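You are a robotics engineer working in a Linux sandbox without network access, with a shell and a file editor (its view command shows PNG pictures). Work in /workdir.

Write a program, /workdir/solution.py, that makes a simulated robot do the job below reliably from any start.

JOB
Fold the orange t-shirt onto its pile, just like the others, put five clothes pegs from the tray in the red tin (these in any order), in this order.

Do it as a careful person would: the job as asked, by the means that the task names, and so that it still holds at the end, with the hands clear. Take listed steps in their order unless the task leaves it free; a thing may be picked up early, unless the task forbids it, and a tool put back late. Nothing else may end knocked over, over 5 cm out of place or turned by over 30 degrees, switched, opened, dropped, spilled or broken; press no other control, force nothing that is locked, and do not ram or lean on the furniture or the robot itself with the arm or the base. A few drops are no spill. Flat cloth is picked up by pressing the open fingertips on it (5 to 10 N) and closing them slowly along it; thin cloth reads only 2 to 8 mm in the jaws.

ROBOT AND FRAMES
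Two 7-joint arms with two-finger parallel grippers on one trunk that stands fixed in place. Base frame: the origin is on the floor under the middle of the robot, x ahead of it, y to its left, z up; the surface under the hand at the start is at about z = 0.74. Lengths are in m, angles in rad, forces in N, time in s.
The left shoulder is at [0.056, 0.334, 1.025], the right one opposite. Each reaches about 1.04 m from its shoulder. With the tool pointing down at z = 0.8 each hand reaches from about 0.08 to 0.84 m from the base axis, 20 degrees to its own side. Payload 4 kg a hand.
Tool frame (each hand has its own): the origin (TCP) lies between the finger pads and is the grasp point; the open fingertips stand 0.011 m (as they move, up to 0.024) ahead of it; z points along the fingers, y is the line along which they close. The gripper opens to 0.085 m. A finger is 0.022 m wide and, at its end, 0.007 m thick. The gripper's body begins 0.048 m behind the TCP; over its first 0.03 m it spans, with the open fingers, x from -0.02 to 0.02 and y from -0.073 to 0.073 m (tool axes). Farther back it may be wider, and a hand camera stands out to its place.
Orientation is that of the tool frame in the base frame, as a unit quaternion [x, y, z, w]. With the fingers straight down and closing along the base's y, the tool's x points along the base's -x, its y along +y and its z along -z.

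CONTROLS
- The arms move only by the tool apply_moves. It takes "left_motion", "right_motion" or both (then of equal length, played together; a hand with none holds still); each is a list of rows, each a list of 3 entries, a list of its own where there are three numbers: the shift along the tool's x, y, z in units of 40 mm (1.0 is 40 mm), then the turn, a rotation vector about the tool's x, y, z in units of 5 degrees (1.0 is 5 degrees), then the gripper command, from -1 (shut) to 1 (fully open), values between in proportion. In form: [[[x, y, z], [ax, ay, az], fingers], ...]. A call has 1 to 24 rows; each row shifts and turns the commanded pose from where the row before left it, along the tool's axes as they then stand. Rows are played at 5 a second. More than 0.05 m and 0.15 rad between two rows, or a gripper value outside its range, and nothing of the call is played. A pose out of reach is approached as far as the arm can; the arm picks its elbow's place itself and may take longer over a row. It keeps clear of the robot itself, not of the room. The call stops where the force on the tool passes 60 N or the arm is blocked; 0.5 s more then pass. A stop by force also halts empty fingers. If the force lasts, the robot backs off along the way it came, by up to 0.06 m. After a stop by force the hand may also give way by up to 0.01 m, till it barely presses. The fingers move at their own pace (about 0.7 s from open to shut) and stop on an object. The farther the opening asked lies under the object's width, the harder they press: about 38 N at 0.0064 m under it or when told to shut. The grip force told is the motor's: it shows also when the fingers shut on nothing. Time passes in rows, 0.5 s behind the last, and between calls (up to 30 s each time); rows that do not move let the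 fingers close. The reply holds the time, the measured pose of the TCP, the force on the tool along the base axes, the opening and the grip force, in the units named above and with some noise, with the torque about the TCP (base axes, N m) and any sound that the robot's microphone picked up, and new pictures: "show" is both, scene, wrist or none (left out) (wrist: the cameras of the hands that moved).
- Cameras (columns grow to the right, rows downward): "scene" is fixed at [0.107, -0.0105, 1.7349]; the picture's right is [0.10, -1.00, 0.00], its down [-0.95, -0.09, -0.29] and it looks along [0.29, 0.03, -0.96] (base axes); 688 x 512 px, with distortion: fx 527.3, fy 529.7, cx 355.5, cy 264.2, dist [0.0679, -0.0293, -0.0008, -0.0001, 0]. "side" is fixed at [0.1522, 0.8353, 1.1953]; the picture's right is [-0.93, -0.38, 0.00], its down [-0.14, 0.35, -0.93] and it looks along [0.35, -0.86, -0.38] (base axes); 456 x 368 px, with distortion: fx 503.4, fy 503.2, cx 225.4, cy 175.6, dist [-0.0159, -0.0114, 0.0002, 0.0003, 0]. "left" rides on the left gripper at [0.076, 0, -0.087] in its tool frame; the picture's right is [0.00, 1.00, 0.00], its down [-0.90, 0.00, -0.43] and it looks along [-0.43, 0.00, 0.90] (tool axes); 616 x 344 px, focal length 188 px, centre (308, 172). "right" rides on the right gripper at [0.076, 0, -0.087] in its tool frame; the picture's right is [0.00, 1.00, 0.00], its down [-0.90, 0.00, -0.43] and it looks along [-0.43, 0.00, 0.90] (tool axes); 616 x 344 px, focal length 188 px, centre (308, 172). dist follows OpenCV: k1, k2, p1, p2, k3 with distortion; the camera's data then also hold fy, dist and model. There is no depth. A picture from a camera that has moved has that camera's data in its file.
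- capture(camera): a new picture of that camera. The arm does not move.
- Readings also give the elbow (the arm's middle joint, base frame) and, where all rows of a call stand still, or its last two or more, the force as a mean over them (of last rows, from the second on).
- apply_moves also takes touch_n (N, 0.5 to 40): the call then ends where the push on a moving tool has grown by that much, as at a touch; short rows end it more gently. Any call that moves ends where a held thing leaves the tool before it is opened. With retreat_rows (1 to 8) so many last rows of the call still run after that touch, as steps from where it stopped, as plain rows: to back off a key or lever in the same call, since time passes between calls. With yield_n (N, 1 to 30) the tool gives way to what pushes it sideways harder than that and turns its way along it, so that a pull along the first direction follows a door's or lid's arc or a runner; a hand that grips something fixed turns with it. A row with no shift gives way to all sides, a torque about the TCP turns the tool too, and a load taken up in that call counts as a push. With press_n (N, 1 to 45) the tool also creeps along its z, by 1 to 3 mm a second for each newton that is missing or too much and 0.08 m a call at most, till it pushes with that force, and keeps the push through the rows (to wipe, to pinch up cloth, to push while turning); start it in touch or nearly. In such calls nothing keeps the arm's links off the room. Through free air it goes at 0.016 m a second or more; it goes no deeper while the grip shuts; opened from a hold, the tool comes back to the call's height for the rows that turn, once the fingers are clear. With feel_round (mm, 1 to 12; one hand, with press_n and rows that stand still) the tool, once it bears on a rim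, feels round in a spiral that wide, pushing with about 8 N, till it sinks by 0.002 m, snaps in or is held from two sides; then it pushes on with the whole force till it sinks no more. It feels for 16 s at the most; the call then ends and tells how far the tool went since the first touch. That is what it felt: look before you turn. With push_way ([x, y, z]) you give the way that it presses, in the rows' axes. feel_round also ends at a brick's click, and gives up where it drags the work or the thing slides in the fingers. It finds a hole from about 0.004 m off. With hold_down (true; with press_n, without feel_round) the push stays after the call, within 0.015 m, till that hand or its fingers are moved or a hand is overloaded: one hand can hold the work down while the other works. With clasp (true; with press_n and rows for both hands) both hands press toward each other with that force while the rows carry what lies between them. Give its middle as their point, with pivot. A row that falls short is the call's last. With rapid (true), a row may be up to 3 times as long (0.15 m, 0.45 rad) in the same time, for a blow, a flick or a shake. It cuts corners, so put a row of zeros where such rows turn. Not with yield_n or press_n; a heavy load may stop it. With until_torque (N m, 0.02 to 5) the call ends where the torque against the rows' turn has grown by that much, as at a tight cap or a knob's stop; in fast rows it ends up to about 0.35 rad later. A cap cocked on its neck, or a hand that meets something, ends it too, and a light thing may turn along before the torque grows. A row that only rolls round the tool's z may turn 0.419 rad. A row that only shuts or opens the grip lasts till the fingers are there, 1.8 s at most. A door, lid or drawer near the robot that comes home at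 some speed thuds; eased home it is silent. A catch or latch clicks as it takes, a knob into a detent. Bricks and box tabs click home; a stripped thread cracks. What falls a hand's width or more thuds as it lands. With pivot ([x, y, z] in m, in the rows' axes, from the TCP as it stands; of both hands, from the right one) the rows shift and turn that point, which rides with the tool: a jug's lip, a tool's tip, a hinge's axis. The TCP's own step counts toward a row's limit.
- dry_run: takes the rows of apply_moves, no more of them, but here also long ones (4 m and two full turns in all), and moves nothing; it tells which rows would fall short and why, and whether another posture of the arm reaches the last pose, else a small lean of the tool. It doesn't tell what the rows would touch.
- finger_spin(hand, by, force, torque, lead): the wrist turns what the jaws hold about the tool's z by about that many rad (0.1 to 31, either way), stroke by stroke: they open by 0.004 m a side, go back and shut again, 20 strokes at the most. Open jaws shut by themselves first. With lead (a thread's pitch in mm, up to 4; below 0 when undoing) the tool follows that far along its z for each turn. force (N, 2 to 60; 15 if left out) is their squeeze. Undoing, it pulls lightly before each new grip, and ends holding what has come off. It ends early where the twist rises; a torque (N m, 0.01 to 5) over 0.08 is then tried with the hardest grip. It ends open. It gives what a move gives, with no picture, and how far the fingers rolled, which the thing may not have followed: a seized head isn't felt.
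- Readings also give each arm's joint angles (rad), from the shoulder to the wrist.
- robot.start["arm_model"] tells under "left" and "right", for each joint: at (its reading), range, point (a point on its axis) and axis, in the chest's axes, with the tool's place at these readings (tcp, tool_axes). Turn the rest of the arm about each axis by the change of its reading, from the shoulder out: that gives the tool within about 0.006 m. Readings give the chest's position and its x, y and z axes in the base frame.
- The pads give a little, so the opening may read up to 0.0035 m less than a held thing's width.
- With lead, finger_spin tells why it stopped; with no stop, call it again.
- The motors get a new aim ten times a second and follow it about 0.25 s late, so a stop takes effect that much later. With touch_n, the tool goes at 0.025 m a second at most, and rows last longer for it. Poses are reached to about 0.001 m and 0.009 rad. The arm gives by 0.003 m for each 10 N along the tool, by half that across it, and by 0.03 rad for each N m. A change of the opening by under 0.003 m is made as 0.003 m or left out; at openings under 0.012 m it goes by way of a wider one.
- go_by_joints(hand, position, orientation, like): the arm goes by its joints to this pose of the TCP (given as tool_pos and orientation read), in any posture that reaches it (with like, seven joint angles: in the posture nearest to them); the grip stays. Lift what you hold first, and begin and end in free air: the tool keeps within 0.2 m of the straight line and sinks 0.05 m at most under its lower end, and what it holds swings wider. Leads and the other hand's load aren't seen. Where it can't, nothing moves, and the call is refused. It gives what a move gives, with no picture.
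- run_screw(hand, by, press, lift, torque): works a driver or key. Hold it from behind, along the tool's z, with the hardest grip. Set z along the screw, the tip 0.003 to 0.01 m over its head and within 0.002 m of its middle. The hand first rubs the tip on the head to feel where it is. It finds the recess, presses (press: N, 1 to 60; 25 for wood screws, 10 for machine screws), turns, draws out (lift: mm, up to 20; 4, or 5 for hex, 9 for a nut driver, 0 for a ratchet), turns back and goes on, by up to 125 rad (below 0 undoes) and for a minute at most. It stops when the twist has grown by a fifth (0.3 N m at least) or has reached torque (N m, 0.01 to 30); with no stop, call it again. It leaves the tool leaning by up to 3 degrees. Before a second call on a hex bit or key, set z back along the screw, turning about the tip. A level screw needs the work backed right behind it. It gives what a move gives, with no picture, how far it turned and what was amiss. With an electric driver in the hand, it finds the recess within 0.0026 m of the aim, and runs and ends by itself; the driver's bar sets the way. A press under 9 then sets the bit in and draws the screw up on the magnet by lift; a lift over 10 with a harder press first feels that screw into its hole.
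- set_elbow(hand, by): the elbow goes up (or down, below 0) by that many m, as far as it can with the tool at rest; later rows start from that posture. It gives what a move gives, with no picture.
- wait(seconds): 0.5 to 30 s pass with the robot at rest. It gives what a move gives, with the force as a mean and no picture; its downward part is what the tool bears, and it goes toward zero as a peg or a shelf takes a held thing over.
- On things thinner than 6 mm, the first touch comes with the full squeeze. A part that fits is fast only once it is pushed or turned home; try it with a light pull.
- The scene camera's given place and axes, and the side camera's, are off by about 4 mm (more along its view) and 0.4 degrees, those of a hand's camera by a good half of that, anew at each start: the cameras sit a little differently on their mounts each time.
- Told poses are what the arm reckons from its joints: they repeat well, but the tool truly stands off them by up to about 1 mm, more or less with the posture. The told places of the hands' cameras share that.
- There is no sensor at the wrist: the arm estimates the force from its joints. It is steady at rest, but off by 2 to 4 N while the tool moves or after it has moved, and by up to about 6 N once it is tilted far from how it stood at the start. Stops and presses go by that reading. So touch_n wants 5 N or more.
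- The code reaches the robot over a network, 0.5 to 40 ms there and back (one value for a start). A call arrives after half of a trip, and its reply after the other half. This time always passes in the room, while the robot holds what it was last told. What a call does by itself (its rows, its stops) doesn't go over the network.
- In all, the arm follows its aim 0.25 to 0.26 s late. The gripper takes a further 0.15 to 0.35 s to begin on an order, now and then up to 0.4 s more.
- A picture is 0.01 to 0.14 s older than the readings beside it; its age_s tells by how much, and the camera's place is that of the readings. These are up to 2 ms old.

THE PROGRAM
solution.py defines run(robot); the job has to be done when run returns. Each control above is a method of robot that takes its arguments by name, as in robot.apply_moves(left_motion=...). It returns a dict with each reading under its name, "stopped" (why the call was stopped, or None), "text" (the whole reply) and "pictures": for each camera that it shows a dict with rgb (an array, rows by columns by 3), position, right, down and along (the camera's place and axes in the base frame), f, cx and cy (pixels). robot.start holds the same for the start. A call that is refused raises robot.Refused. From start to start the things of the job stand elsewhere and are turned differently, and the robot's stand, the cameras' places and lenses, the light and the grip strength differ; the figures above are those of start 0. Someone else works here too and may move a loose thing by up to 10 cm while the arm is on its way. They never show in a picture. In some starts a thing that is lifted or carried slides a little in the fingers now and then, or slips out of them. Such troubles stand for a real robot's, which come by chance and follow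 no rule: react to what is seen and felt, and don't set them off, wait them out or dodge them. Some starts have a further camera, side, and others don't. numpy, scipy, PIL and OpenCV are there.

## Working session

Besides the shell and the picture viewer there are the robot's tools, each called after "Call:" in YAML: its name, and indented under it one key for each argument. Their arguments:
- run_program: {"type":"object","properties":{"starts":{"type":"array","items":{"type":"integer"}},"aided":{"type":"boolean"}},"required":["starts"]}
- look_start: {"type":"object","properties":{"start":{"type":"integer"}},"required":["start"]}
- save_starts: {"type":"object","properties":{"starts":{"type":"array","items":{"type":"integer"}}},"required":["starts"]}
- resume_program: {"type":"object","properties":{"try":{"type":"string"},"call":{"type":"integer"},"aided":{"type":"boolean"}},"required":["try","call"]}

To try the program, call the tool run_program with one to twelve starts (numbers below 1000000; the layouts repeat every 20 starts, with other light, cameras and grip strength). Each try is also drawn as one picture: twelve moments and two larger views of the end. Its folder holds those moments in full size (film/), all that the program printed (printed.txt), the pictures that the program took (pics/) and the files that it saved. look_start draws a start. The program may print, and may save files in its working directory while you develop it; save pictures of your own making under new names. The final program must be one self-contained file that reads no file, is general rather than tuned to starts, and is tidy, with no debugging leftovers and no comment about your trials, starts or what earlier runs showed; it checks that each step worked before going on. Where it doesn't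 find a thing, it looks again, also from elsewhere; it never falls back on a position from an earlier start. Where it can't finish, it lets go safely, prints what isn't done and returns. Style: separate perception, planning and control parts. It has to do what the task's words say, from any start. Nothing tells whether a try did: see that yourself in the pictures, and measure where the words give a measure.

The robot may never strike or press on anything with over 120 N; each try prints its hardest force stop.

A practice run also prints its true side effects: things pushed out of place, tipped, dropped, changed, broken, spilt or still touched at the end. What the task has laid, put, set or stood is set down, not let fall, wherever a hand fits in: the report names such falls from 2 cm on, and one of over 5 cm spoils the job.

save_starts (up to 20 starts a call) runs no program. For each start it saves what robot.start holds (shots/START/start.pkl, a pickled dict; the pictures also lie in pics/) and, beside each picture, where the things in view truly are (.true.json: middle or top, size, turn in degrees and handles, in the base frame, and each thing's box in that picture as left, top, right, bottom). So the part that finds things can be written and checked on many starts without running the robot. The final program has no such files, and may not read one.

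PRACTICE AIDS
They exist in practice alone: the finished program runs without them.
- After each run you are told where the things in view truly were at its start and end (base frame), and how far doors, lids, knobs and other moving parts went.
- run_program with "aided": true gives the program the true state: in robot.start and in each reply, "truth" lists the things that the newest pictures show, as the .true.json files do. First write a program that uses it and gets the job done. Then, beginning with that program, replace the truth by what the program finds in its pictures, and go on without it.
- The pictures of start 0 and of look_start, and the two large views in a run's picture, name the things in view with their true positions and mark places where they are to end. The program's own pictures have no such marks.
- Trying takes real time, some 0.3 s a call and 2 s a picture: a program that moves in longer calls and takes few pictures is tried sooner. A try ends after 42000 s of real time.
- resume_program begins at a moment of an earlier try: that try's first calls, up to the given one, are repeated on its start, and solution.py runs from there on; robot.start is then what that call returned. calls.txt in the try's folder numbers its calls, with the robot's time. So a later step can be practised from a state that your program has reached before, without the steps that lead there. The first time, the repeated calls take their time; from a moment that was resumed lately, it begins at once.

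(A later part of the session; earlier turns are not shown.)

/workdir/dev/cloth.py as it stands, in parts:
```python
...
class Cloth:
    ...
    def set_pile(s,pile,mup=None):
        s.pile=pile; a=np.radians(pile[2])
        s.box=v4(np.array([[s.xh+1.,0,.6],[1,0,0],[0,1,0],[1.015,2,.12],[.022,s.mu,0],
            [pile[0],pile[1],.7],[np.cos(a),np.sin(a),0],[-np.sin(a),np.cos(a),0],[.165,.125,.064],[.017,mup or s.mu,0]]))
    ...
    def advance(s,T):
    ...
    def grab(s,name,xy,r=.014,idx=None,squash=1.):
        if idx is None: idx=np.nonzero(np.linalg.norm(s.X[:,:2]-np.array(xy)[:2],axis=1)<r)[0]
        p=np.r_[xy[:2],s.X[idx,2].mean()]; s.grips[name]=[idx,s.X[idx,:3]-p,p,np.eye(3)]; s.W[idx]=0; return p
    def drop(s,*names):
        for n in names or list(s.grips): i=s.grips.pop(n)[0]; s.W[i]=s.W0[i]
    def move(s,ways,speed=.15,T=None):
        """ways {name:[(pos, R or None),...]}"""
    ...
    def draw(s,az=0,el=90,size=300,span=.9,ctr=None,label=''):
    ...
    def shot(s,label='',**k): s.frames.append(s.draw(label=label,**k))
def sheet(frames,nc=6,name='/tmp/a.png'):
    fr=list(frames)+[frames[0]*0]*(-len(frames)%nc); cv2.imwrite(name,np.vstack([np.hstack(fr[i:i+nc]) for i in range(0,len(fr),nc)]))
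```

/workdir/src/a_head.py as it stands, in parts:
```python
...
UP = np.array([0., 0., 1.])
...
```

View /tmp/a.jpg

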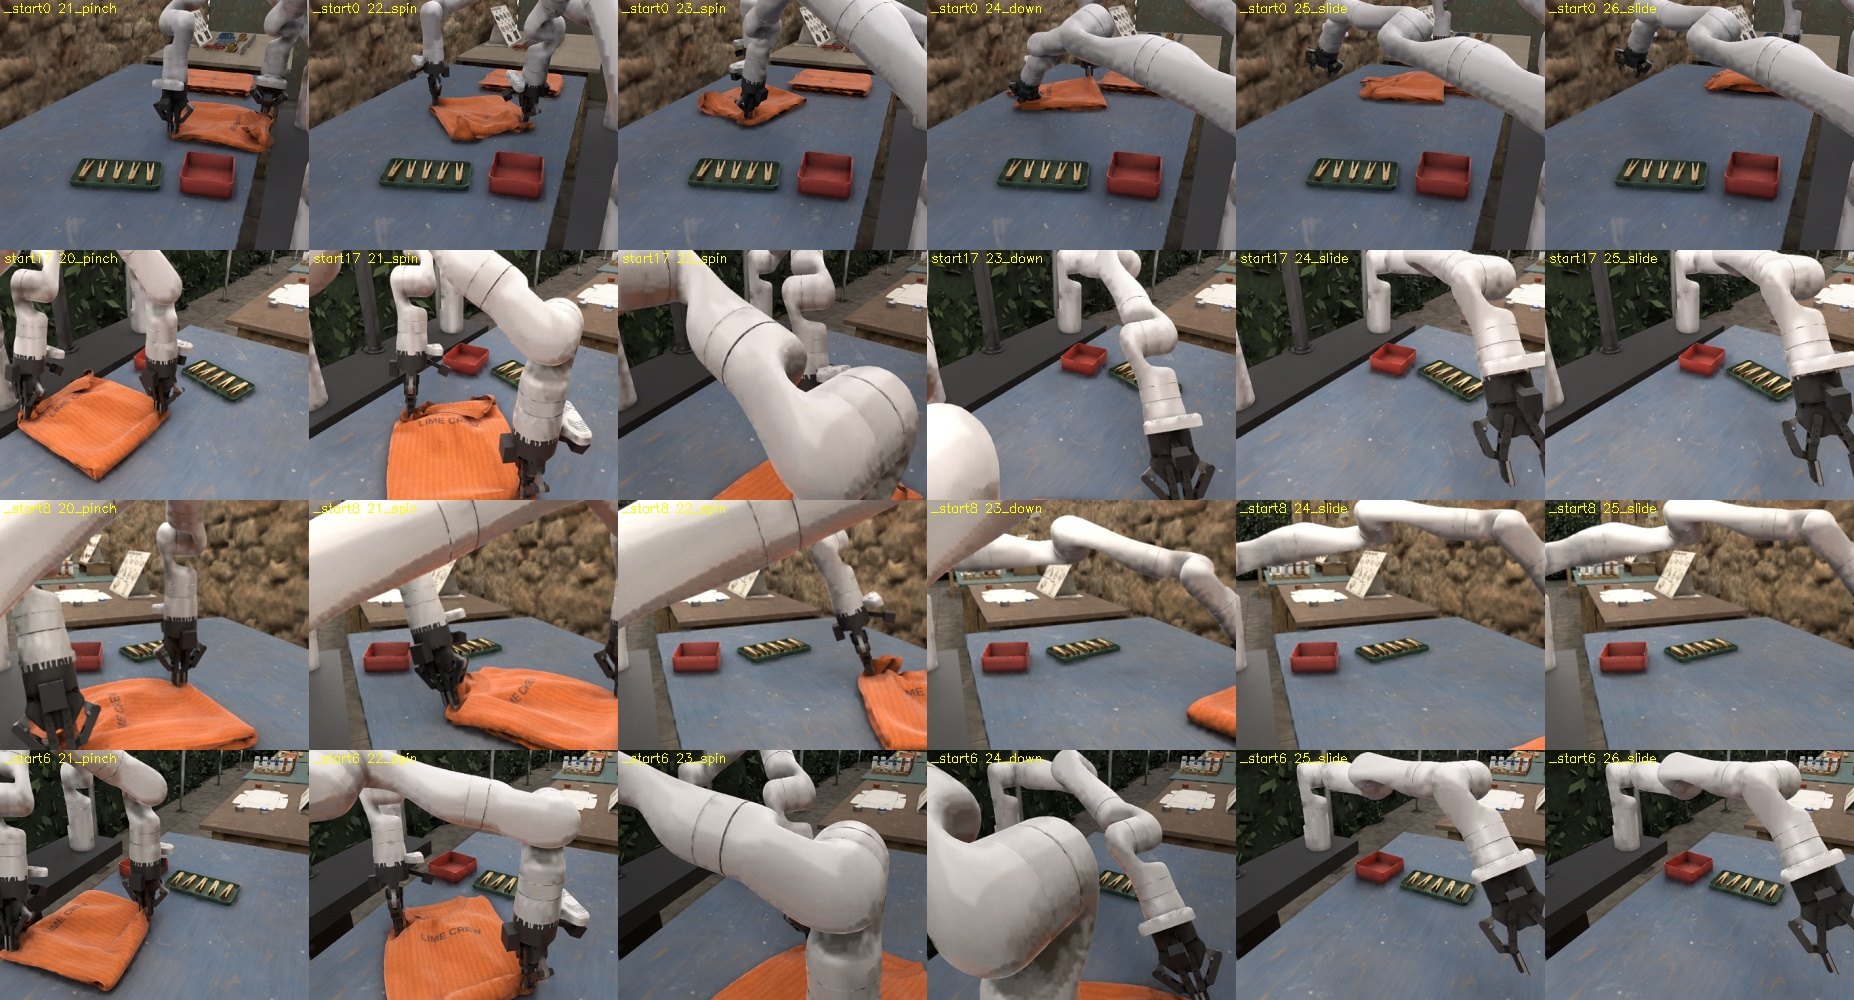

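```bash
cd /workdir; cat dev/cloth.py; wc -l dev/jit.py; head -c 1500 dev/jit.py
```

```text
import numpy as np, cv2, copy, sys
sys.path.insert(0,'/workdir/dev')
from jit import jit
from scipy.spatial import Delaunay
from scipy.spatial.transform import Rotation as Rot
@jit
def broad(X:'V',X0:'V',T:'I',n:'i',m:'i',head:'I',nxt:'I',cen:'V',rad:'F',cell:'f',reach:'f',P:'I',cap:'i',skip:'f'):
    for i in range(32768): head[i]=-1
    for t in range(m):
        c=(X[T[3*t]]+X[T[3*t+1]]+X[T[3*t+2]])/3.; cen[t]=c; g=c/cell
        h=(floor(g.x)&63)*512+(floor(g.y)&63)*8+(floor(g.z)&7); nxt[t]=head[h]; head[h]=t
    k=0
    for i in range(n):
        p=X[i]; g=p/cell; a=floor(g.x); b=floor(g.y); e=floor(g.z)
        for ia in range(a-1,a+2):
            for ib in range(b-1,b+2):
                for ie in range(e-1,e+2):
                    t=head[(ia&63)*512+(ib&63)*8+(ie&7)]
                    while t>=0:
                        d=p-cen[t]; r=rad[t]+reach
                        if dot(d,d)<r*r and k<cap:
                            d0=X0[i]-(X0[T[3*t]]+X0[T[3*t+1]]+X0[T[3*t+2]])/3.
                            if dot(d0,d0)>skip*skip:
                                nn=cross(X[T[3*t+1]]-X[T[3*t]],X[T[3*t+2]]-X[T[3*t]]); q=dot(nn,d)
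                                if q*q<reach*reach*dot(nn,nn):
                                    P[2*k]=i; P[2*k+1]=t; k+=1
                        t=nxt[t]
    return k
@jit
def narrow(X:'V',T:'I',P:'I',n:'i',reach:'f',CI:'I',CB:'F',CN:'V',cap:'i',side:'F',cen:'V',rad:'F',m:'i',nrm:'V'):
    for t in range(m):
        a=X[T[3*t]]; b=X[T[3*t+1]]; c=X[T[3*t+2]]; cen[t]=(a+b+c)/3.
        nn=cross(b-a,c-a); nrm[t]=nn/sqrt(dot(nn,nn)+1e-30)
    k=0
    for j in range(n):
        i=P[2*j]; t=P[2*j+1]; p=X[i]; d=p-cen[t]; nn=nrm[t]; q=dot(d,nn)
        if abs(q)>reach or dot(d,d)-q*q>(rad[t]+.002)*(rad[t]+.002):
            side[j]=0.
            continue
        a=X[T[3*t]]; e1=X[T[3*t+1]]-a; e2=X[T[3*t+2]]-a; d=p-a
        a11=dot(e1,e1); a12=dot(e1,e2); a22=dot(e2,e2); b1=dot(d,e1); b2=dot(d,e2); det=1./(a11*a22-a12*a12+1e-30)
        u=(a22*b1-a12*b2)*det; v=(a11*b2-a12*b1)*det; w=1.-u-v
        if min(u,min(v,w))<-.12 or k>=cap:
            side[j]=0.
            continue
        sg=side[j]
        if abs(sg)<.5 or q*sg<-.001:
            sg=1.
            if q<0.: sg=-1.
        side[j]=sg
        u=max(u,0.); v=max(v,0.); w=max(w,0.); z=1./(u+v+w)
        CI[4*k]=i; CI[4*k+1]=T[3*t]; CI[4*k+2]=T[3*t+1]; CI[4*k+3]=T[3*t+2]
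        CB[3*k]=w*z; CB[3*k+1]=u*z; CB[3*k+2]=v*z; CN[k]=nn*sg; k+=1
    return k
@jit
def steps(X:'V',Xp:'V',Vv:'V',A:'V',W:'F',n:'i',E:'I',L:'F',ne:'i',H:'I',K:'F',nh:'i',CI:'I',CB:'F',CN:'V',nc:'i',
          ns:'i',dt:'f',al:'f',alc:'f',th:'f',mu:'f',muc:'f',damp:'f',visc:'f',box:'V',mup:'f',edge:'f',Lp:'V'):
    for i in range(n): A[i]=vec(0,0,0)
    for h in range(nh):
        a=H[4*h]; b=H[4*h+1]; c=H[4*h+2]; d=H[4*h+3]; ka=K[4*h]; kb=K[4*h+1]; kc=K[4*h+2]; kd=K[4*h+3]
        s=X[a]*ka+X[b]*kb+X[c]*kc+X[d]*kd+(Vv[a]*ka+Vv[b]*kb+Vv[c]*kc+Vv[d]*kd)*visc
        A[a]-=s*ka; A[b]-=s*kb; A[c]-=s*kc; A[d]-=s*kd
    for it in range(ns):
        for i in range(n):
            v=Vv[i]
            if W[i]>0.: v=v*(1.-damp*dt)+(A[i]*W[i]+vec(0,0,-9.81))*dt
            Xp[i]=X[i]; X[i]+=v*dt
        for e in range(ne):
            a=E[2*e]; b=E[2*e+1]; p=X[a]-X[b]; l=sqrt(dot(p,p)+1e-20); g=l-L[e]; wa=W[a]; wb=W[b]
            q=al+(alc-al)*min(1.,max(0.,-g*1e9))
            p=p*((g+.5*dot(p-Xp[a]+Xp[b],p)/l)/(l*(1.5*(wa+wb)+q))); X[a]-=p*wa; X[b]+=p*wb
        for k in range(nc):
            i=CI[4*k]; a=CI[4*k+1]; b=CI[4*k+2]; c=CI[4*k+3]; ka=CB[3*k]; kb=CB[3*k+1]; kc=CB[3*k+2]; nn=CN[k]
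            p=X[i]-X[a]*ka-X[b]*kb-X[c]*kc; g=th-dot(p,nn)
            if g>0.:
                dv=dot(p-Xp[i]+Xp[a]*ka+Xp[b]*kb+Xp[c]*kc,nn)
                g=max(0.,min(g*.5,min(g*.05,.00002)-dv*.7))
                ws=max(W[i]+W[a]*ka*ka+W[b]*kb*kb+W[c]*kc*kc,14000.)
                p=p-Xp[i]+Xp[a]*ka+Xp[b]*kb+Xp[c]*kc; p=p-nn*dot(p,nn); l=sqrt(dot(p,p)+1e-30)
                p=(nn*g-p*min(1.,muc*g/l))/ws
                X[i]+=p*W[i]; X[a]-=p*(W[a]*ka); X[b]-=p*(W[b]*kb); X[c]-=p*(W[c]*kc)
        for i in range(n):
            x=X[i]
            if W[i]>0.:
                for o in range(2):
                    p=x-box[5*o]; lx=dot(p,box[5*o+1])*vec(1,0,0)+dot(p,box[5*o+2])*vec(0,1,0)+p*vec(0,0,1)
                    p=lx-max(min(lx,box[5*o+3]),-box[5*o+3]); l=dot(p,p); r=box[5*o+4].x
                    if l<r*r:
                        l=sqrt(l+1e-30); nn=(p.x*box[5*o+1]+p.y*box[5*o+2]+p*vec(0,0,1))/l; g=min(r-l,.0003)
                        p=x-Xp[i]; p=p-nn*dot(p,nn); l=sqrt(dot(p,p)+1e-30)
                        x=x+nn*g-p*min(1.,box[5*o+4].y*g/l)
                X[i]=x
            Vv[i]=(x-Xp[i])/dt
    return 0
HALF=[(0,0),(0,.249),(.413,.249),(.395,.295),(.53,.377),(.642,.21),(.685,.09),(.70,.077),(.685,.045),(.68,0)]
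OUT=np.array(HALF+[(u,-v) for u,v in HALF[-2:0:-1]])
def v4(a): return np.ascontiguousarray(np.c_[a,np.zeros(len(a))])
class Cloth:
    def __init__(s,xh=.233,yc=-.1,h=.015,D=2e-5,mu=.6,muc=.5,rho=.35,k=200,kc=40,th=.0035,damp=1.5,pile=(.446,-.543,3),mup=None):
        s.__dict__.update(locals()); del s.__dict__['s']
        B=np.vstack([np.linspace(a,b,max(1,int(round(np.linalg.norm(b-a)/h))),endpoint=False) for a,b in zip(OUT,np.roll(OUT,-1,0))])
        poly=OUT.astype('f4'); inside=lambda p:cv2.pointPolygonTest(poly,(float(p[0]),float(p[1])),True)
        G=[((i+.5*(j%2))*h,j*h*.866) for j in range(-50,51) for i in range(90)]
        U=np.vstack([B,[p for p in G if inside(p)>.55*h]]); T=Delaunay(U).simplices
        cr=lambda a,b:a[...,0]*b[...,1]-a[...,1]*b[...,0]
        ar=cr(U[T[:,1]]-U[T[:,0]],U[T[:,2]]-U[T[:,0]])/2; ok=np.array([inside(U[t].mean(0))>1e-4 for t in T])&(abs(ar)>1e-7); T=T[ok]; ar=abs(ar[ok])
        s.U=U; s.T=np.ascontiguousarray(T,'i8'); s.nb=len(B); n=len(U)
        m=np.zeros(n); np.add.at(m,T.ravel(),np.repeat(ar,3)/3*rho); m=np.maximum(m,.6*np.median(m)); s.W0=1/m; s.W=s.W0.copy()
        ed={}
        for t in T:
            for i in range(3): ed.setdefault(tuple(sorted((t[i],t[(i+1)%3]))),[]).append(t[(i+2)%3])
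        E=np.array(list(ed)); E=E[np.random.RandomState(0).permutation(len(E))]; s.E=np.ascontiguousarray(E,'i8'); s.L=np.linalg.norm(U[E[:,0]]-U[E[:,1]],axis=1)
        H=[];K=[]; cot=lambda a,b:a@b/abs(cr(a,b))
        for (a,b),o in ed.items():
            if len(o)<2: continue
            c,d=o; e0=U[b]-U[a]; c01,c02,c03,c04=cot(e0,U[c]-U[a]),cot(e0,U[d]-U[a]),cot(-e0,U[c]-U[b]),cot(-e0,U[d]-U[b])
            A=(abs(cr(e0,U[c]-U[a]))+abs(cr(e0,U[d]-U[a])))/2
            kk=np.array([c03+c04,c01+c02,-c01-c03,-c02-c04])*np.sqrt(1/A); kk*=min(1,4/h/np.linalg.norm(kk))
            H.append((a,b,c,d)); K.append(kk*np.sqrt(D))
        s.H=np.array(H,'i8'); s.K=np.array(K)
        s.X0=v4(np.c_[U,np.zeros(n)]); s.X=v4(np.c_[U[:,0]+xh,U[:,1]+yc,np.full(n,.742)]); s.V=s.X*0
        s.rad=np.linalg.norm(U[T]-U[T].mean(1)[:,None],axis=2).max(1)
        s.set_pile(pile,mup); s.grips={}; s.t=0; s.Xb=None; s.np=0; s.P=np.zeros(0,'i8'); s.side=np.zeros(0); s.frames=[]
    def set_pile(s,pile,mup=None):
        s.pile=pile; a=np.radians(pile[2])
        s.box=v4(np.array([[s.xh+1.,0,.6],[1,0,0],[0,1,0],[1.015,2,.12],[.022,s.mu,0],
            [pile[0],pile[1],.7],[np.cos(a),np.sin(a),0],[-np.sin(a),np.cos(a),0],[.165,.125,.064],[.017,mup or s.mu,0]]))
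    def copy(s): c=copy.deepcopy(s); c.frames=[]; return c
    _b={}
    def advance(s,T):
        b=Cloth._b; n=len(s.X); m=len(s.T); cap=200000
        if b.get('n')!=n: b.update(n=n,head=np.zeros(32768,'i8'),nxt=np.zeros(m,'i8'),cen=np.zeros((m,4)),nrm=np.zeros((m,4)),P=np.zeros(2*cap,'i8'),CI=np.zeros(4*cap,'i8'),CB=np.zeros(3*cap),CN=np.zeros((cap,4)),Xp=s.X*0,A=s.X*0)
        dt=.0005; ns=3; mar=.006
        for _ in range(int(round(T/dt/ns))):
            if s.Xb is None or np.abs(s.X-s.Xb).max()>mar*.6:
                k=broad(s.X,s.X0,s.T,n,m,b['head'],b['nxt'],b['cen'],s.rad,s.h*.8+s.th+mar,s.th+mar,b['P'],cap,1.2*s.h)
                P=b['P'][:2*k].copy(); side=np.zeros(k); live=s.side!=0
                if live.any() and k:
                    _,i,j=np.intersect1d((s.P[::2]*m+s.P[1::2])[live],P[::2]*m+P[1::2],return_indices=True); side[j]=s.side[live][i]
                s.P,s.side,s.np,s.Xb=P,side,k,s.X.copy()
            nc=narrow(s.X,s.T,s.P,s.np,s.th+.001,b['CI'],b['CB'],b['CN'],cap,s.side,b['cen'],s.rad,m,b['nrm'])
            steps(s.X,b['Xp'],s.V,b['A'],s.W,n,s.E,s.L,len(s.E),s.H,s.K,len(s.H),b['CI'],b['CB'],b['CN'],nc,ns,dt,1/s.k/dt**2,1/s.kc/dt**2,s.th,s.mu,s.muc,s.damp,.0015,s.box,0.,0.,s.X)
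        s.t+=T
    def at(s,u,v): return s.X[np.argmin(np.linalg.norm(s.U-[u,v],axis=1)),:3].copy()
    def grab(s,name,xy,r=.014,idx=None,squash=1.):
        if idx is None: idx=np.nonzero(np.linalg.norm(s.X[:,:2]-np.array(xy)[:2],axis=1)<r)[0]
        p=np.r_[xy[:2],s.X[idx,2].mean()]; s.grips[name]=[idx,s.X[idx,:3]-p,p,np.eye(3)]; s.W[idx]=0; return p
    def drop(s,*names):
        for n in names or list(s.grips): i=s.grips.pop(n)[0]; s.W[i]=s.W0[i]
    def move(s,ways,speed=.15,T=None):
        """ways {name:[(pos, R or None),...]}"""
        for i in range(len(next(iter(ways.values())))):
            seg={}
            for h,w in ways.items():
                p,R=(w[i] if isinstance(w[i],tuple) else (w[i],None)); g=s.grips[h]
                seg[h]=(g[2],np.array(p,float),g[3],Rot.from_matrix((g[3] if R is None else R)@g[3].T).as_rotvec())
            t=T or max(max(np.linalg.norm(b-a)/speed,np.linalg.norm(r)/(5*speed)) for a,b,_,r in seg.values()); n=max(1,int(round(t/.03)))
            for k in range(1,n+1):
                for h,(a,b,R,r) in seg.items():
                    g=s.grips[h]; g[2]=a+(b-a)*k/n; g[3]=Rot.from_rotvec(r*k/n).as_matrix()@R
                    s.V[g[0],:3]=(g[2]+g[1]@g[3].T-s.X[g[0],:3])/.03
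                s.advance(.03)
        for g in s.grips.values(): s.V[g[0]]=0
    def draw(s,az=0,el=90,size=300,span=.9,ctr=None,label=''):
        X=s.X[:,:3]; ctr=(X.min(0)+X.max(0))/2 if ctr is None else np.array(ctr); a,e=np.radians([az,el])
        f=np.array([np.cos(a)*np.cos(e),np.sin(a)*np.cos(e),-np.sin(e)]); r=np.array([np.sin(a),-np.cos(a),0]); d=np.cross(f,r)
        pr=lambda P:np.round((np.stack([(P-ctr)@r,(P-ctr)@d],-1)/span+.5)*size*16).astype('i4')
        im=np.full((size,size,3),(120,90,70),'u1'); c,ax,ay=s.box[5,:3],s.box[6,:3],s.box[7,:3]
        cs=pr(np.array([c+ax*i*.18+ay*j*.14+[0,0,.08] for i,j in((1,1),(1,-1),(-1,-1),(-1,1))])); cv2.fillConvexPoly(im,cs,(90,150,90),16,4)
        Tr=X[s.T]; N=np.cross(Tr[:,1]-Tr[:,0],Tr[:,2]-Tr[:,0]); N/=np.linalg.norm(N,axis=1)[:,None]+1e-12; back=N@f<0
        li=-f+.8*r*.7-.5*d; li/=np.linalg.norm(li); sh=.3+.7*np.clip(np.where(back,1,-1)*(N@li),0,1)
        Uc=s.U[s.T].mean(1); col=np.where(back[:,None],[120,220,250],[50,130,255]).astype(float)
        col[(s.T<s.nb).sum(1)>=2]*=.7; col[np.hypot(Uc[:,0]-.72,Uc[:,1])<.095]*=[1,.5,.9]
        P=pr(Tr)
        for t in np.argsort(-(Tr.mean(1)@f)): cv2.fillConvexPoly(im,P[t],(col[t]*sh[t]*1.15).clip(0,255).tolist(),8,4)
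        if el>80: cv2.polylines(im,[cs],True,(0,255,0),1,16,4)
        for g in s.grips.values(): cv2.circle(im,tuple(pr(g[2]).tolist()),48,(0,0,0),-1,16,4)
        cv2.putText(im,label,(3,12),0,.4,(255,255,255)); return im
    def shot(s,label='',**k): s.frames.append(s.draw(label=label,**k))
def sheet(frames,nc=6,name='/tmp/a.png'):
    fr=list(frames)+[frames[0]*0]*(-len(frames)%nc); cv2.imwrite(name,np.vstack([np.hstack(fr[i:i+nc]) for i in range(0,len(fr),nc)]))
124 dev/jit.py
"""Tiny compiler: a Python subset -> x86-64 AVX2. Floats are 4-lane doubles (scalars broadcast).
Argument annotations: 'V' (n,4) float64, 'F' float64 array, 'I' int64 array, 'i' int, 'f' float."""
import ast, inspect, ctypes, mmap, struct, textwrap, numpy as np
IR=[0,1,2,6,7,8,9,10,11]; RBX=3
class C:
    def __init__(s,fn):
        s.t=ast.parse(textwrap.dedent(inspect.getsource(fn))).body[0]; s.b=bytearray(); s.slots={}; s.ty={}; s.consts={}
        s.fix=[]; s.lab={}; s.n=0; s.loops=[]; s.args=[(a.arg,a.annotation.value) for a in s.t.args.args]
        for a,t in s.args: s.slot(a); s.ty[a]=t
        s.b+=b'\x53\x48\x89\xfb'; s.block(s.t.body); s.ret()
        for p,l in s.fix: s.b[p:p+4]=struct.pack('<i',s.lab[l]-p-4)
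        s.m=mmap.mmap(-1,len(s.b),prot=7); s.m.write(s.b)
        s.f=ctypes.CFUNCTYPE(ctypes.c_int64,ctypes.c_void_p)(ctypes.addressof(ctypes.c_char.from_buffer(s.m)))
        raw=np.zeros(4*len(s.slots)+8); o=(-raw.ctypes.data%32)//8; s.fr=raw[o:o+4*len(s.slots)].reshape(-1,4); s.fi=s.fr.view('i8')
        for v,k in s.consts.items(): s.fr[s.slots[k]//32]=v
    def __call__(s,*a):
        for i,((n,t),v) in enumerate(zip(s.args,a)):
            if t=='f': s.fr[i]=v
            elif t=='i': s.fi[i,0]=v
            else:
                assert v.flags.c_contiguous and v.dtype==(np.int64 if t=='I' else np.float64),n
                s.fi[i,0]=v.ctypes.data
        return s.f(s.fr.ctypes.data)
    def ret(s): s.b+=b'\xc5\xf8\x77\x5b\xc3'
    def slot(s,n): retur
```

```bash
cd /workdir; for s in 3 6 8 17 19; do echo == $s; grep -v "^view\|truth pile\|  ! " runs/007_start$s/log.txt | awk '!(/truth/ && $0==p){print} /truth/{p=$0}' | sed -n '/SHIRT/,$p' | grep -v "truth\|LOOK\|SHIRT" | sed 's/real=[0-9]* //;s/q=\[[^]]*\]//g;s/  */ /g' | grep "w=0.00[0-9]" | grep "^pinch\|^draw\|^transfer" | cut -c1-150; done
```

```text
== 3
pinch t=42.0 | l [0.317, -0.019, 0.742] F=[-1.7, -0.2, 7.4] w=0.0024 g=44 | r [0.815, 0.087, 0.746] F=[-1.3, 2.2, 7.2] w=0.0048 g=6
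pinch t=65.6 | l [0.314, -0.48, 0.747] F=[1.4, 2.5, 7.2] w=0.0064 g=6 | r [0.81, -0.583, 0.744] F=[-2.4, -2.5, 8.0] w=0.0032 g=44
draw_nearer t=80.0 | l [0.344, -0.237, 0.747] F=[1.3, 0.8, 0.7] w=0.0000 g=35
draw_nearer t=81.9 | l [0.292, -0.236, 0.744] F=[4.0, -1.0, 6.2] w=0.0000 g=35
draw_nearer t=83.1 | l [0.289, -0.235, 0.84] F=[0.9, 0.9, 0.1] w=0.0000 g=36
pinch t=94.8 | l [0.876, -0.154, 0.751] F=[-1.0, 2.6, 6.7] w=0.0032 g=44 | r [0.866, -0.344, 0.746] F=[-0.4, -3.1, 8.3] w=0.0064 g=6
transfer t=122.8 | l [0.393, -0.274, 0.759] F=[1.5, 0.5, -0.4] w=0.0000 g=36 | r [0.67, -0.255, 0.757] F=[-0.2, 0.4, 1.4] w=0.0000 g=24
transfer t=126.0 | l [0.582, -0.245, 0.76] F=[1.3, 1.3, -0.7] w=0.0000 g=35 | r [0.776, -0.453, 0.774] F=[1.1, 2.0, 1.4] w=0.0000 g=24
transfer t=128.7 | l [0.724, -0.332, 0.76] F=[0.8, 2.8, 1.1] w=0.0000 g=35 | r [0.718, -0.616, 0.793] F=[0.2, -0.3, 0.0] w=0.0000 g=25
transfer t=133.8 | r [0.594, -0.752, 0.794] F=[0.8, 1.1, 0.1] w=0.0000 g=24
transfer t=136.2 | r [0.45, -0.87, 0.793] F=[1.3, 1.5, 0.7] w=0.0000 g=24
== 6
pinch t=42.8 | r [0.366, 0.129, 0.749] F=[-3.4, -1.0, 8.2] w=0.0036 g=24 | l [0.858, 0.23, 0.745] F=[-1.3, 3.2, 7.3] w=0.0032 g=24
pinch t=71.1 | l [0.363, -0.337, 0.749] F=[-0.8, 1.9, 8.0] w=0.0025 g=24 | r [0.862, -0.433, 0.745] F=[0.9, -2.0, 6.6] w=0.0040 g=3
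draw_nearer t=87.1 | l [0.386, -0.113, 0.747] F=[-0.7, -0.5, 0.1] w=0.0000 g=19
draw_nearer t=88.8 | l [0.352, -0.113, 0.745] F=[4.3, -0.3, 3.8] w=0.0000 g=19
draw_nearer t=90.1 | l [0.349, -0.112, 0.842] F=[0.9, 0.6, -1.0] w=0.0000 g=20
pinch t=100.5 | l [0.945, -0.03, 0.752] F=[1.5, 3.5, 6.2] w=0.0061 g=6 | r [0.935, -0.234, 0.75] F=[1.5, -2.0, 7.5] w=0.0050 g=4
pinch t=131.0 | l [0.296, -0.236, 0.746] F=[-7.6, 1.1, 7.9] w=0.0065 g=5 | r [0.513, 0.009, 0.749] F=[3.3, -0.1, 5.9] w=0.0083 g=21
transfer t=134.8 | l [0.43, -0.119, 0.758] F=[-0.3, 0.3, 0.3] w=0.0022 g=24 | r [0.743, -0.137, 0.756] F=[0.4, 1.1, -0.4] w=0.0079 g=20
transfer t=137.8 | l [0.671, -0.055, 0.759] F=[1.1, -0.9, 0.6] w=0.0022 g=24 | r [0.809, -0.343, 0.771] F=[0.8, 0.1, 1.2] w=0.0079 g=20
transfer t=140.4 | l [0.856, -0.154, 0.761] F=[-1.7, 0.8, 0.5] w=0.0022 g=24 | r [0.714, -0.44, 0.793] F=[0.6, 0.0, 0.7] w=0.0076 g=20
transfer t=146.2 | r [0.601, -0.596, 0.794] F=[1.8, 0.3, 0.5] w=0.0079 g=20
transfer t=148.5 | r [0.487, -0.753, 0.793] F=[1.8, 1.4, 2.1] w=0.0079 g=20
== 8
pinch t=45.5 | l [0.269, 0.135, 0.741] F=[-0.7, 1.4, 8.2] w=0.0031 g=28 | r [0.771, 0.242, 0.748] F=[-0.2, 1.2, 6.0] w=0.0052 g=4
pinch t=70.1 | l [0.264, -0.336, 0.747] F=[-1.2, 1.8, 7.3] w=0.0031 g=28 | r [0.765, -0.439, 0.742] F=[-0.7, -0.1, 8.0] w=0.0052 g=5
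pinch t=89.4 | l [0.889, -0.011, 0.747] F=[0.4, 4.4, 7.1] w=0.0060 g=5 | r [0.88, -0.219, 0.747] F=[-0.6, -1.4, 7.6] w=0.0060 g=6
pinch t=119.3 | l [0.193, -0.207, 0.747] F=[-3.8, 1.3, 7.2] w=0.0073 g=8 | r [0.479, 0.022, 0.749] F=[1.1, -2.1, 5.9] w=0.0081 g=6
transfer t=122.2 | l [0.362, -0.063, 0.757] F=[-0.8, -1.4, 0.0] w=0.0057 g=4 | r [0.705, -0.155, 0.755] F=[0.4, -0.5, 0.2] w=0.0023 g=27
transfer t=125.7 | l [0.667, -0.002, 0.761] F=[-2.0, 0.9, 0.9] w=0.0057 g=4 | r [0.743, -0.353, 0.772] F=[-1.5, -0.6, -1.6] w=0.0023 g=27
transfer t=129.1 | l [0.872, -0.137, 0.76] F=[-0.6, 0.9, 1.3] w=0.0057 g=4 | r [0.638, -0.41, 0.791] F=[-2.1, 0.7, -0.1] w=0.0023 g=26
transfer t=134.5 | r [0.469, -0.544, 0.791] F=[0.4, 0.5, 1.1] w=0.0023 g=28
transfer t=137.0 | r [0.298, -0.672, 0.791] F=[0.2, -0.6, 0.7] w=0.0023 g=28
== 17
pinch t=42.9 | l [0.333, -0.017, 0.742] F=[-2.1, -0.5, 8.0] w=0.0048 g=6 | r [0.763, 0.092, 0.746] F=[-3.3, 2.2, 6.3] w=0.0016 g=32
pinch t=69.2 | l [0.267, -0.48, 0.749] F=[-0.9, 0.4, 7.4] w=0.0032 g=32 | r [0.761, -0.579, 0.743] F=[-3.1, -4.3, 8.2] w=0.0056 g=6
pinch t=91.2 | l [0.876, -0.136, 0.75] F=[-0.5, 3.7, 5.8] w=0.0048 g=3 | r [0.86, -0.342, 0.745] F=[-2.6, -3.7, 8.4] w=0.0064 g=7
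pinch t=121.7 | l [0.186, -0.335, 0.748] F=[-6.5, 1.1, 6.4] w=0.0072 g=13 | r [0.456, -0.112, 0.752] F=[-0.1, -1.3, 5.2] w=0.0068 g=9
transfer t=125.3 | l [0.349, -0.223, 0.757] F=[1.2, 0.2, 1.3] w=0.0064 g=11 | r [0.683, -0.258, 0.756] F=[-2.4, -0.2, 1.0] w=0.0060 g=6
transfer t=128.3 | l [0.596, -0.177, 0.76] F=[0.6, -0.2, -0.5] w=0.0064 g=10 | r [0.764, -0.474, 0.772] F=[-1.8, -0.3, 0.4] w=0.0056 g=4
transfer t=131.1 | l [0.775, -0.276, 0.76] F=[0.5, 0.1, -0.4] w=0.0064 g=9 | r [0.68, -0.604, 0.792] F=[-2.1, 0.4, -0.2] w=0.0052 g=4
transfer t=136.6 | r [0.539, -0.75, 0.795] F=[-1.7, -0.4, 0.4] w=0.0056 g=5
transfer t=139.1 | r [0.384, -0.881, 0.794] F=[-0.5, 0.0, 0.8] w=0.0056 g=5
== 19
pinch t=42.8 | l [0.365, 0.037, 0.742] F=[-2.0, -0.7, 8.2] w=0.0027 g=38 | r [0.864, 0.141, 0.749] F=[-3.5, 3.2, 6.4] w=0.0020 g=37
pinch t=67.4 | l [0.366, -0.429, 0.747] F=[-2.8, 0.3, 6.8] w=0.0043 g=6 | r [0.863, -0.533, 0.745] F=[-1.9, -1.7, 7.1] w=0.0043 g=3
draw_nearer t=83.7 | l [0.39, -0.196, 0.747] F=[-0.2, 0.2, 1.1] w=0.0000 g=21
draw_nearer t=85.8 | l [0.323, -0.197, 0.744] F=[2.8, -1.4, 6.0] w=0.0000 g=21
draw_nearer t=87.7 | l [0.321, -0.198, 0.841] F=[-0.3, -0.1, 0.6] w=0.0000 g=21
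pinch t=99.2 | l [0.912, -0.095, 0.751] F=[0.1, 5.1, 7.2] w=0.0047 g=6 | r [0.912, -0.289, 0.748] F=[-1.2, -1.3, 7.7] w=0.0062 g=7
transfer t=126.0 | l [0.351, -0.228, 0.786] MISS 0.078 F=[-0.8, 0.4, 0.6] w=0.0433 g=0 | r [0.425, -0.244, 0.773] MISS 0.285 F=[1.2, 0.4, -0.6] w=0.00
transfer t=130.7 | l [0.623, -0.189, 0.761] F=[-0.9, 0.3, 2.0] w=0.0000 g=26 | r [0.792, -0.419, 0.776] F=[-0.7, 1.1, -1.4] w=0.0000 g=27
transfer t=133.3 | l [0.783, -0.27, 0.761] F=[-0.3, 2.1, 1.8] w=0.0000 g=26 | r [0.717, -0.546, 0.795] F=[-0.3, 0.8, -1.1] w=0.0000 g=28
transfer t=138.3 | r [0.581, -0.669, 0.796] F=[1.4, 2.1, 0.0] w=0.0000 g=27
transfer t=140.6 | r [0.433, -0.779, 0.795] F=[1.8, 2.5, -0.3] w=0.0000 g=27
```

```bash
cd /workdir/dev; cat > d1.py <<'E'
import sys,pickle,numpy as np,os
from cloth import *
from multiprocessing import Pool
H=lambda d:np.array([np.cos(np.radians(d)),np.sin(np.radians(d)),0]); UP=np.array([0,0,1.])
rot=lambda ax,d:Rot.from_rotvec(np.radians(d)*np.array(ax,float)).as_matrix()
def tab(c,pins,bite=.035):
    """pins {name:(anchor xy, outward)}: turns the edge up as a fin between the pads"""
    W={}
    for n,(a,o) in pins.items():
        a=np.r_[a[:2],.742]; d=c.X[:,:3]-a; s=d@H(o); t=d@H(o+90)
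        idx=np.nonzero((abs(t)<.0135)&(s>.006)&(s<.034))[0]; assert len(idx),n
        p=c.grab(n,a+H(o)*.006,idx=idx); g=c.grips[n]; W[n]=[(p,np.eye(3)),(np.r_[(a+H(o)*.002)[:2],p[2]+.003],rot(H(o+90),-85))]
    c.move(W,T=.5); c.advance(.2)
    for n in pins:
        g=c.grips[n]; g[1]=c.X[g[0],:3]-g[2]; g[3]=np.eye(3)
def arch(a,b,h,n=8): return [a+(b-a)*(1-np.cos(t))/2+UP*h*np.sin(t) for t in np.linspace(0,np.pi,n+1)[1:]]
def side(c,sg,yaw=0,hw=.137,hemv=.234,out=180):
    xh,yc=c.xh,c.yc; hem=np.array([xh+.035,yc+sg*hemv,.742]); cuff=np.array([xh+.53,yc+sg*.377,.742])-H(sg*92)*.041
    tab(c,{'h':(hem,out*sg),'s':(cuff,sg*110)}); W={}
    for n,a,sl,z in(('h',hem,.022,.76),('s',cuff,.01,.76 if sg>0 else .774)):
        line=yc+sg*(hw+sl); p=c.grips[n][2]; P=arch(p,np.array([p[0],2*line-a[1],z]),.6*abs(a[1]-line))
        W[n]=[(q,rot(UP,sg*yaw*(i+1)/8*(n=='h'))) for i,q in enumerate(P)]
    c.move(W,speed=.17); c.advance(.3); c.drop(); c.advance(1.)
def mk(a):
    D,yaw=a; c=Cloth(D=D,xh=.233,yc=-.2,th=.004,pile=(.473,-.862,3)); side(c,1,yaw); side(c,-1,yaw)
    pickle.dump(c,open('/tmp/strip_%g_%d.pkl'%a,'wb')); X=c.X
    return [c.draw(span=.8,label='%g %d z%.3f w%.3f'%(D,yaw,X[:,2].max(),np.ptp(X[:,1]))),c.draw(span=.4,el=35,ctr=(.3,-.2,.76))]
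if __name__=='__main__':
    with Pool(2) as p: r=p.map(mk,[(D,y) for D in(1.2e-5,2.5e-5) for y in(0,90,-90)],1)
    sheet(sum(r,[]),6)
E
time python3 d1.py
```

```text
real	0m29.491s
user	0m52.557s
sys	0m0.352s
```

View /tmp/a.png

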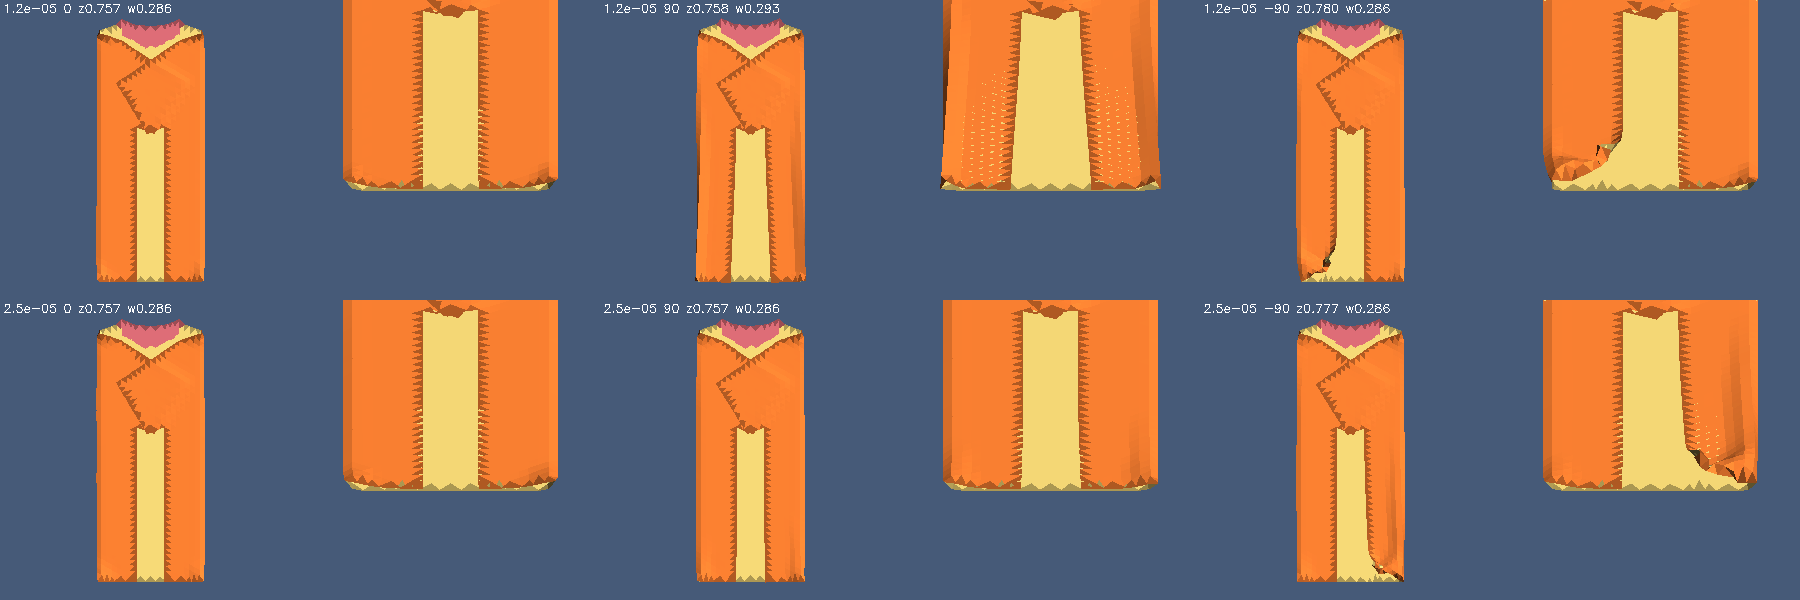

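```bash
cd /workdir/dev; cat > d2.py <<'E'
from d1 import *
M={'a':dict(D=1e-5,h=.02,k=3000,kc=3000,muc=.9,mu=.7,th=.005),'b':dict(D=2.5e-5,h=.02,k=3000,kc=3000,muc=.9,mu=.7,th=.005),'c':dict(D=6e-6,h=.015,k=3000,kc=3000,muc=.9,mu=.7,th=.004)}
def mk(a):
    m,yaw=a; c=Cloth(xh=.233,yc=-.2,pile=(.473,-.862,3),**M[m]); side(c,1,yaw); side(c,-1,yaw)
    pickle.dump(c,open('/tmp/strip_%s_%d.pkl'%a,'wb')); X=c.X
    return [c.draw(span=.8,label='%s %d z%.3f w%.3f'%(m,yaw,X[:,2].max(),np.ptp(X[:,1]))),c.draw(span=.4,el=35,ctr=(.3,-.2,.76))]
if __name__=='__main__':
    with Pool(2) as p: r=p.map(mk,[(D,y) for D in 'abc' for y in(0,60,120)],1)
    sheet([cv2.resize(f,(230,230)) for f in sum(r,[])],6)
E
time python3 d2.py
```

```text
multiprocessing.pool.RemoteTraceback: 
"""
Traceback (most recent call last):
  File "/workdir/dev/d2.py", line 4, in mk
    m,yaw=a; c=Cloth(xh=.233,yc=-.2,pile=(.473,-.862,3),**M[m]); side(c,1,yaw); side(c,-1,yaw)
                                                                 ~~~~^^^^^^^^^
  File "/workdir/dev/d1.py", line 19, in side
    tab(c,{'h':(hem,out*sg),'s':(cuff,sg*110)}); W={}
    ~~~^^^^^^^^^^^^^^^^^^^^^^^^^^^^^^^^^^^^^^^^
  File "/workdir/dev/d1.py", line 11, in tab
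    idx=np.nonzero((abs(t)<.0135)&(s>.006)&(s<.034))[0]; assert len(idx),n
                                                                ~~~^^^^^
AssertionError: h
"""

The above exception was the direct cause of the following exception:

Traceback (most recent call last):
  File "/workdir/dev/d2.py", line 8, in <module>
    with Pool(2) as p: r=p.map(mk,[(D,y) for D in 'abc' for y in(0,60,120)],1)
                         ~~~~~^^^^^^^^^^^^^^^^^^^^^^^^^^^^^^^^^^^^^^^^^^^^^^^^
AssertionError: h

real	0m16.059s
user	0m23.527s
sys	0m0.231s
```

View /tmp/a.png

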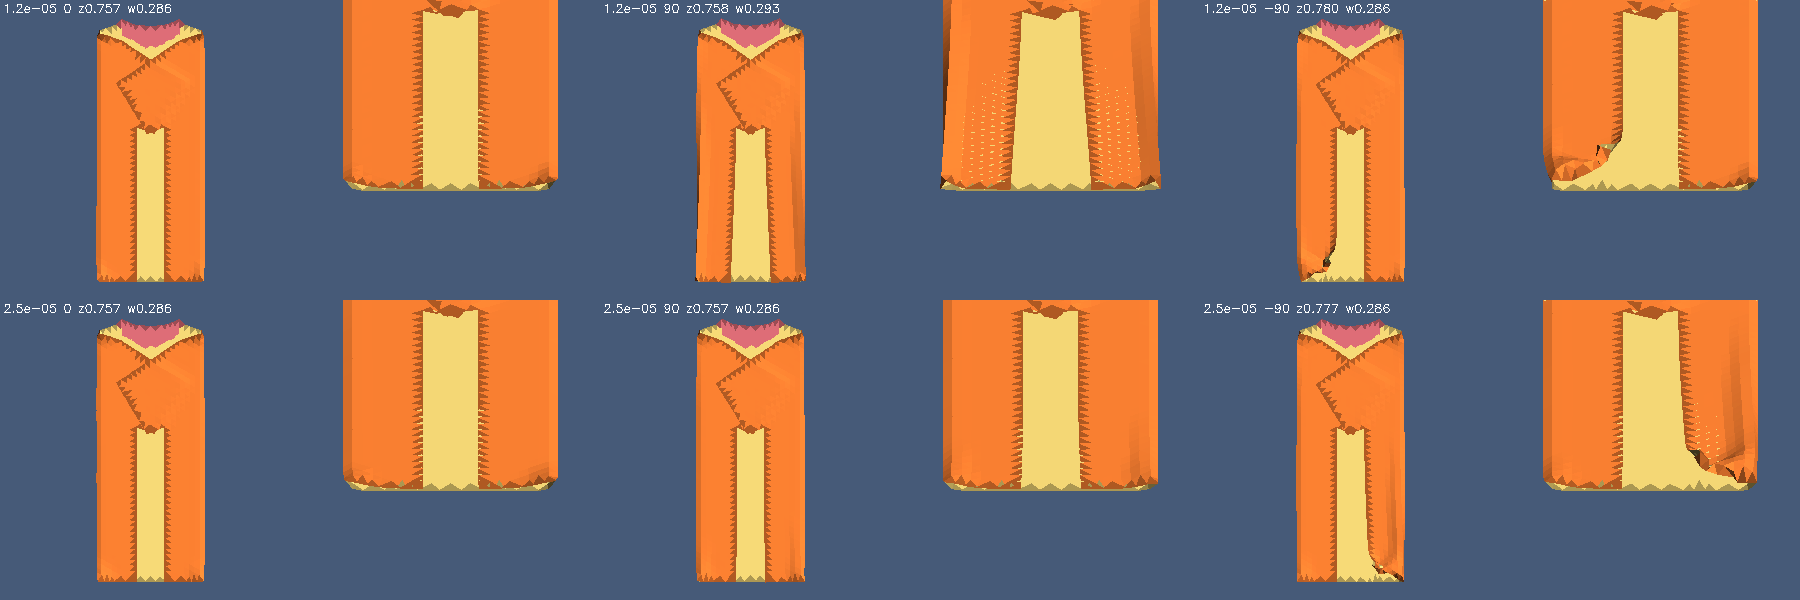

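```bash
cd /workdir/dev; cat > d3.py <<'E'
from d1 import *
def cross(c,theta,yaw,pitch=25,up=.058,top=.365,high=.27,fy=(0,1)):
    X=c.X; xt=X[:,0].max(); yc=(X[:,1].max()+X[:,1].min())/2; hw=.132
    if theta==90: A={sg:np.array([xt-up,yc+sg*(hw-.035),.742]) for sg in(1,-1)}
    elif theta==0: A={sg:np.array([xt-.02-.035,yc+sg*(hw-.025),.742]) for sg in(1,-1)}
    else: A={sg:np.array([xt-.03,yc+sg*hw,.742])-H(sg*theta)*.045 for sg in(1,-1)}
    tab(c,{sg:(A[sg],sg*theta) for sg in A}); W={}; n=16
    for sg in A:
        p=c.grips[sg][2]; line=xt-top-.02; P=arch(p,np.array([2*line-p[0]+.035,p[1],.772]),high,n)
        W[sg]=[(q,rot(UP,-sg*yaw*np.interp((i+1)/n,fy,(0,1)))@rot([0,1,0],pitch*min(1,(i+1)/n*2))) for i,q in enumerate(P)]
    c.move({k:w[:9] for k,w in W.items()},speed=.17); c.shot(span=.6,az=-70,el=15)
    c.move({k:w[9:] for k,w in W.items()},speed=.17); c.advance(.3); c.shot(span=.5,az=-40,el=40); c.drop(); c.advance(1.)
def one(a):
    D,th,yaw=a; c=pickle.load(open('/tmp/strip_%g_0.pkl'%D,'rb')); c.xh=0; c.set_pile(c.pile); cross(c,th,yaw); X=c.X
    c.shot(span=.5,label='th%d yaw%d z%.3f L%.3f'%(th,yaw,X[:,2].max(),np.ptp(X[:,0]))); return c.frames
if __name__=='__main__':
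    with Pool(2) as p: r=p.map(one,[(1.2e-5,*v) for v in((90,0),(90,60),(90,120),(90,180),(45,0),(45,45),(45,90),(0,0))],1)
    sheet([cv2.resize(f,(250,250),interpolation=cv2.INTER_AREA) for f in sum(r,[])],6)
E
time python3 d3.py 2>&1 | tail -3
```

```text
real	0m45.863s
user	1m29.177s
sys	0m0.903s
```

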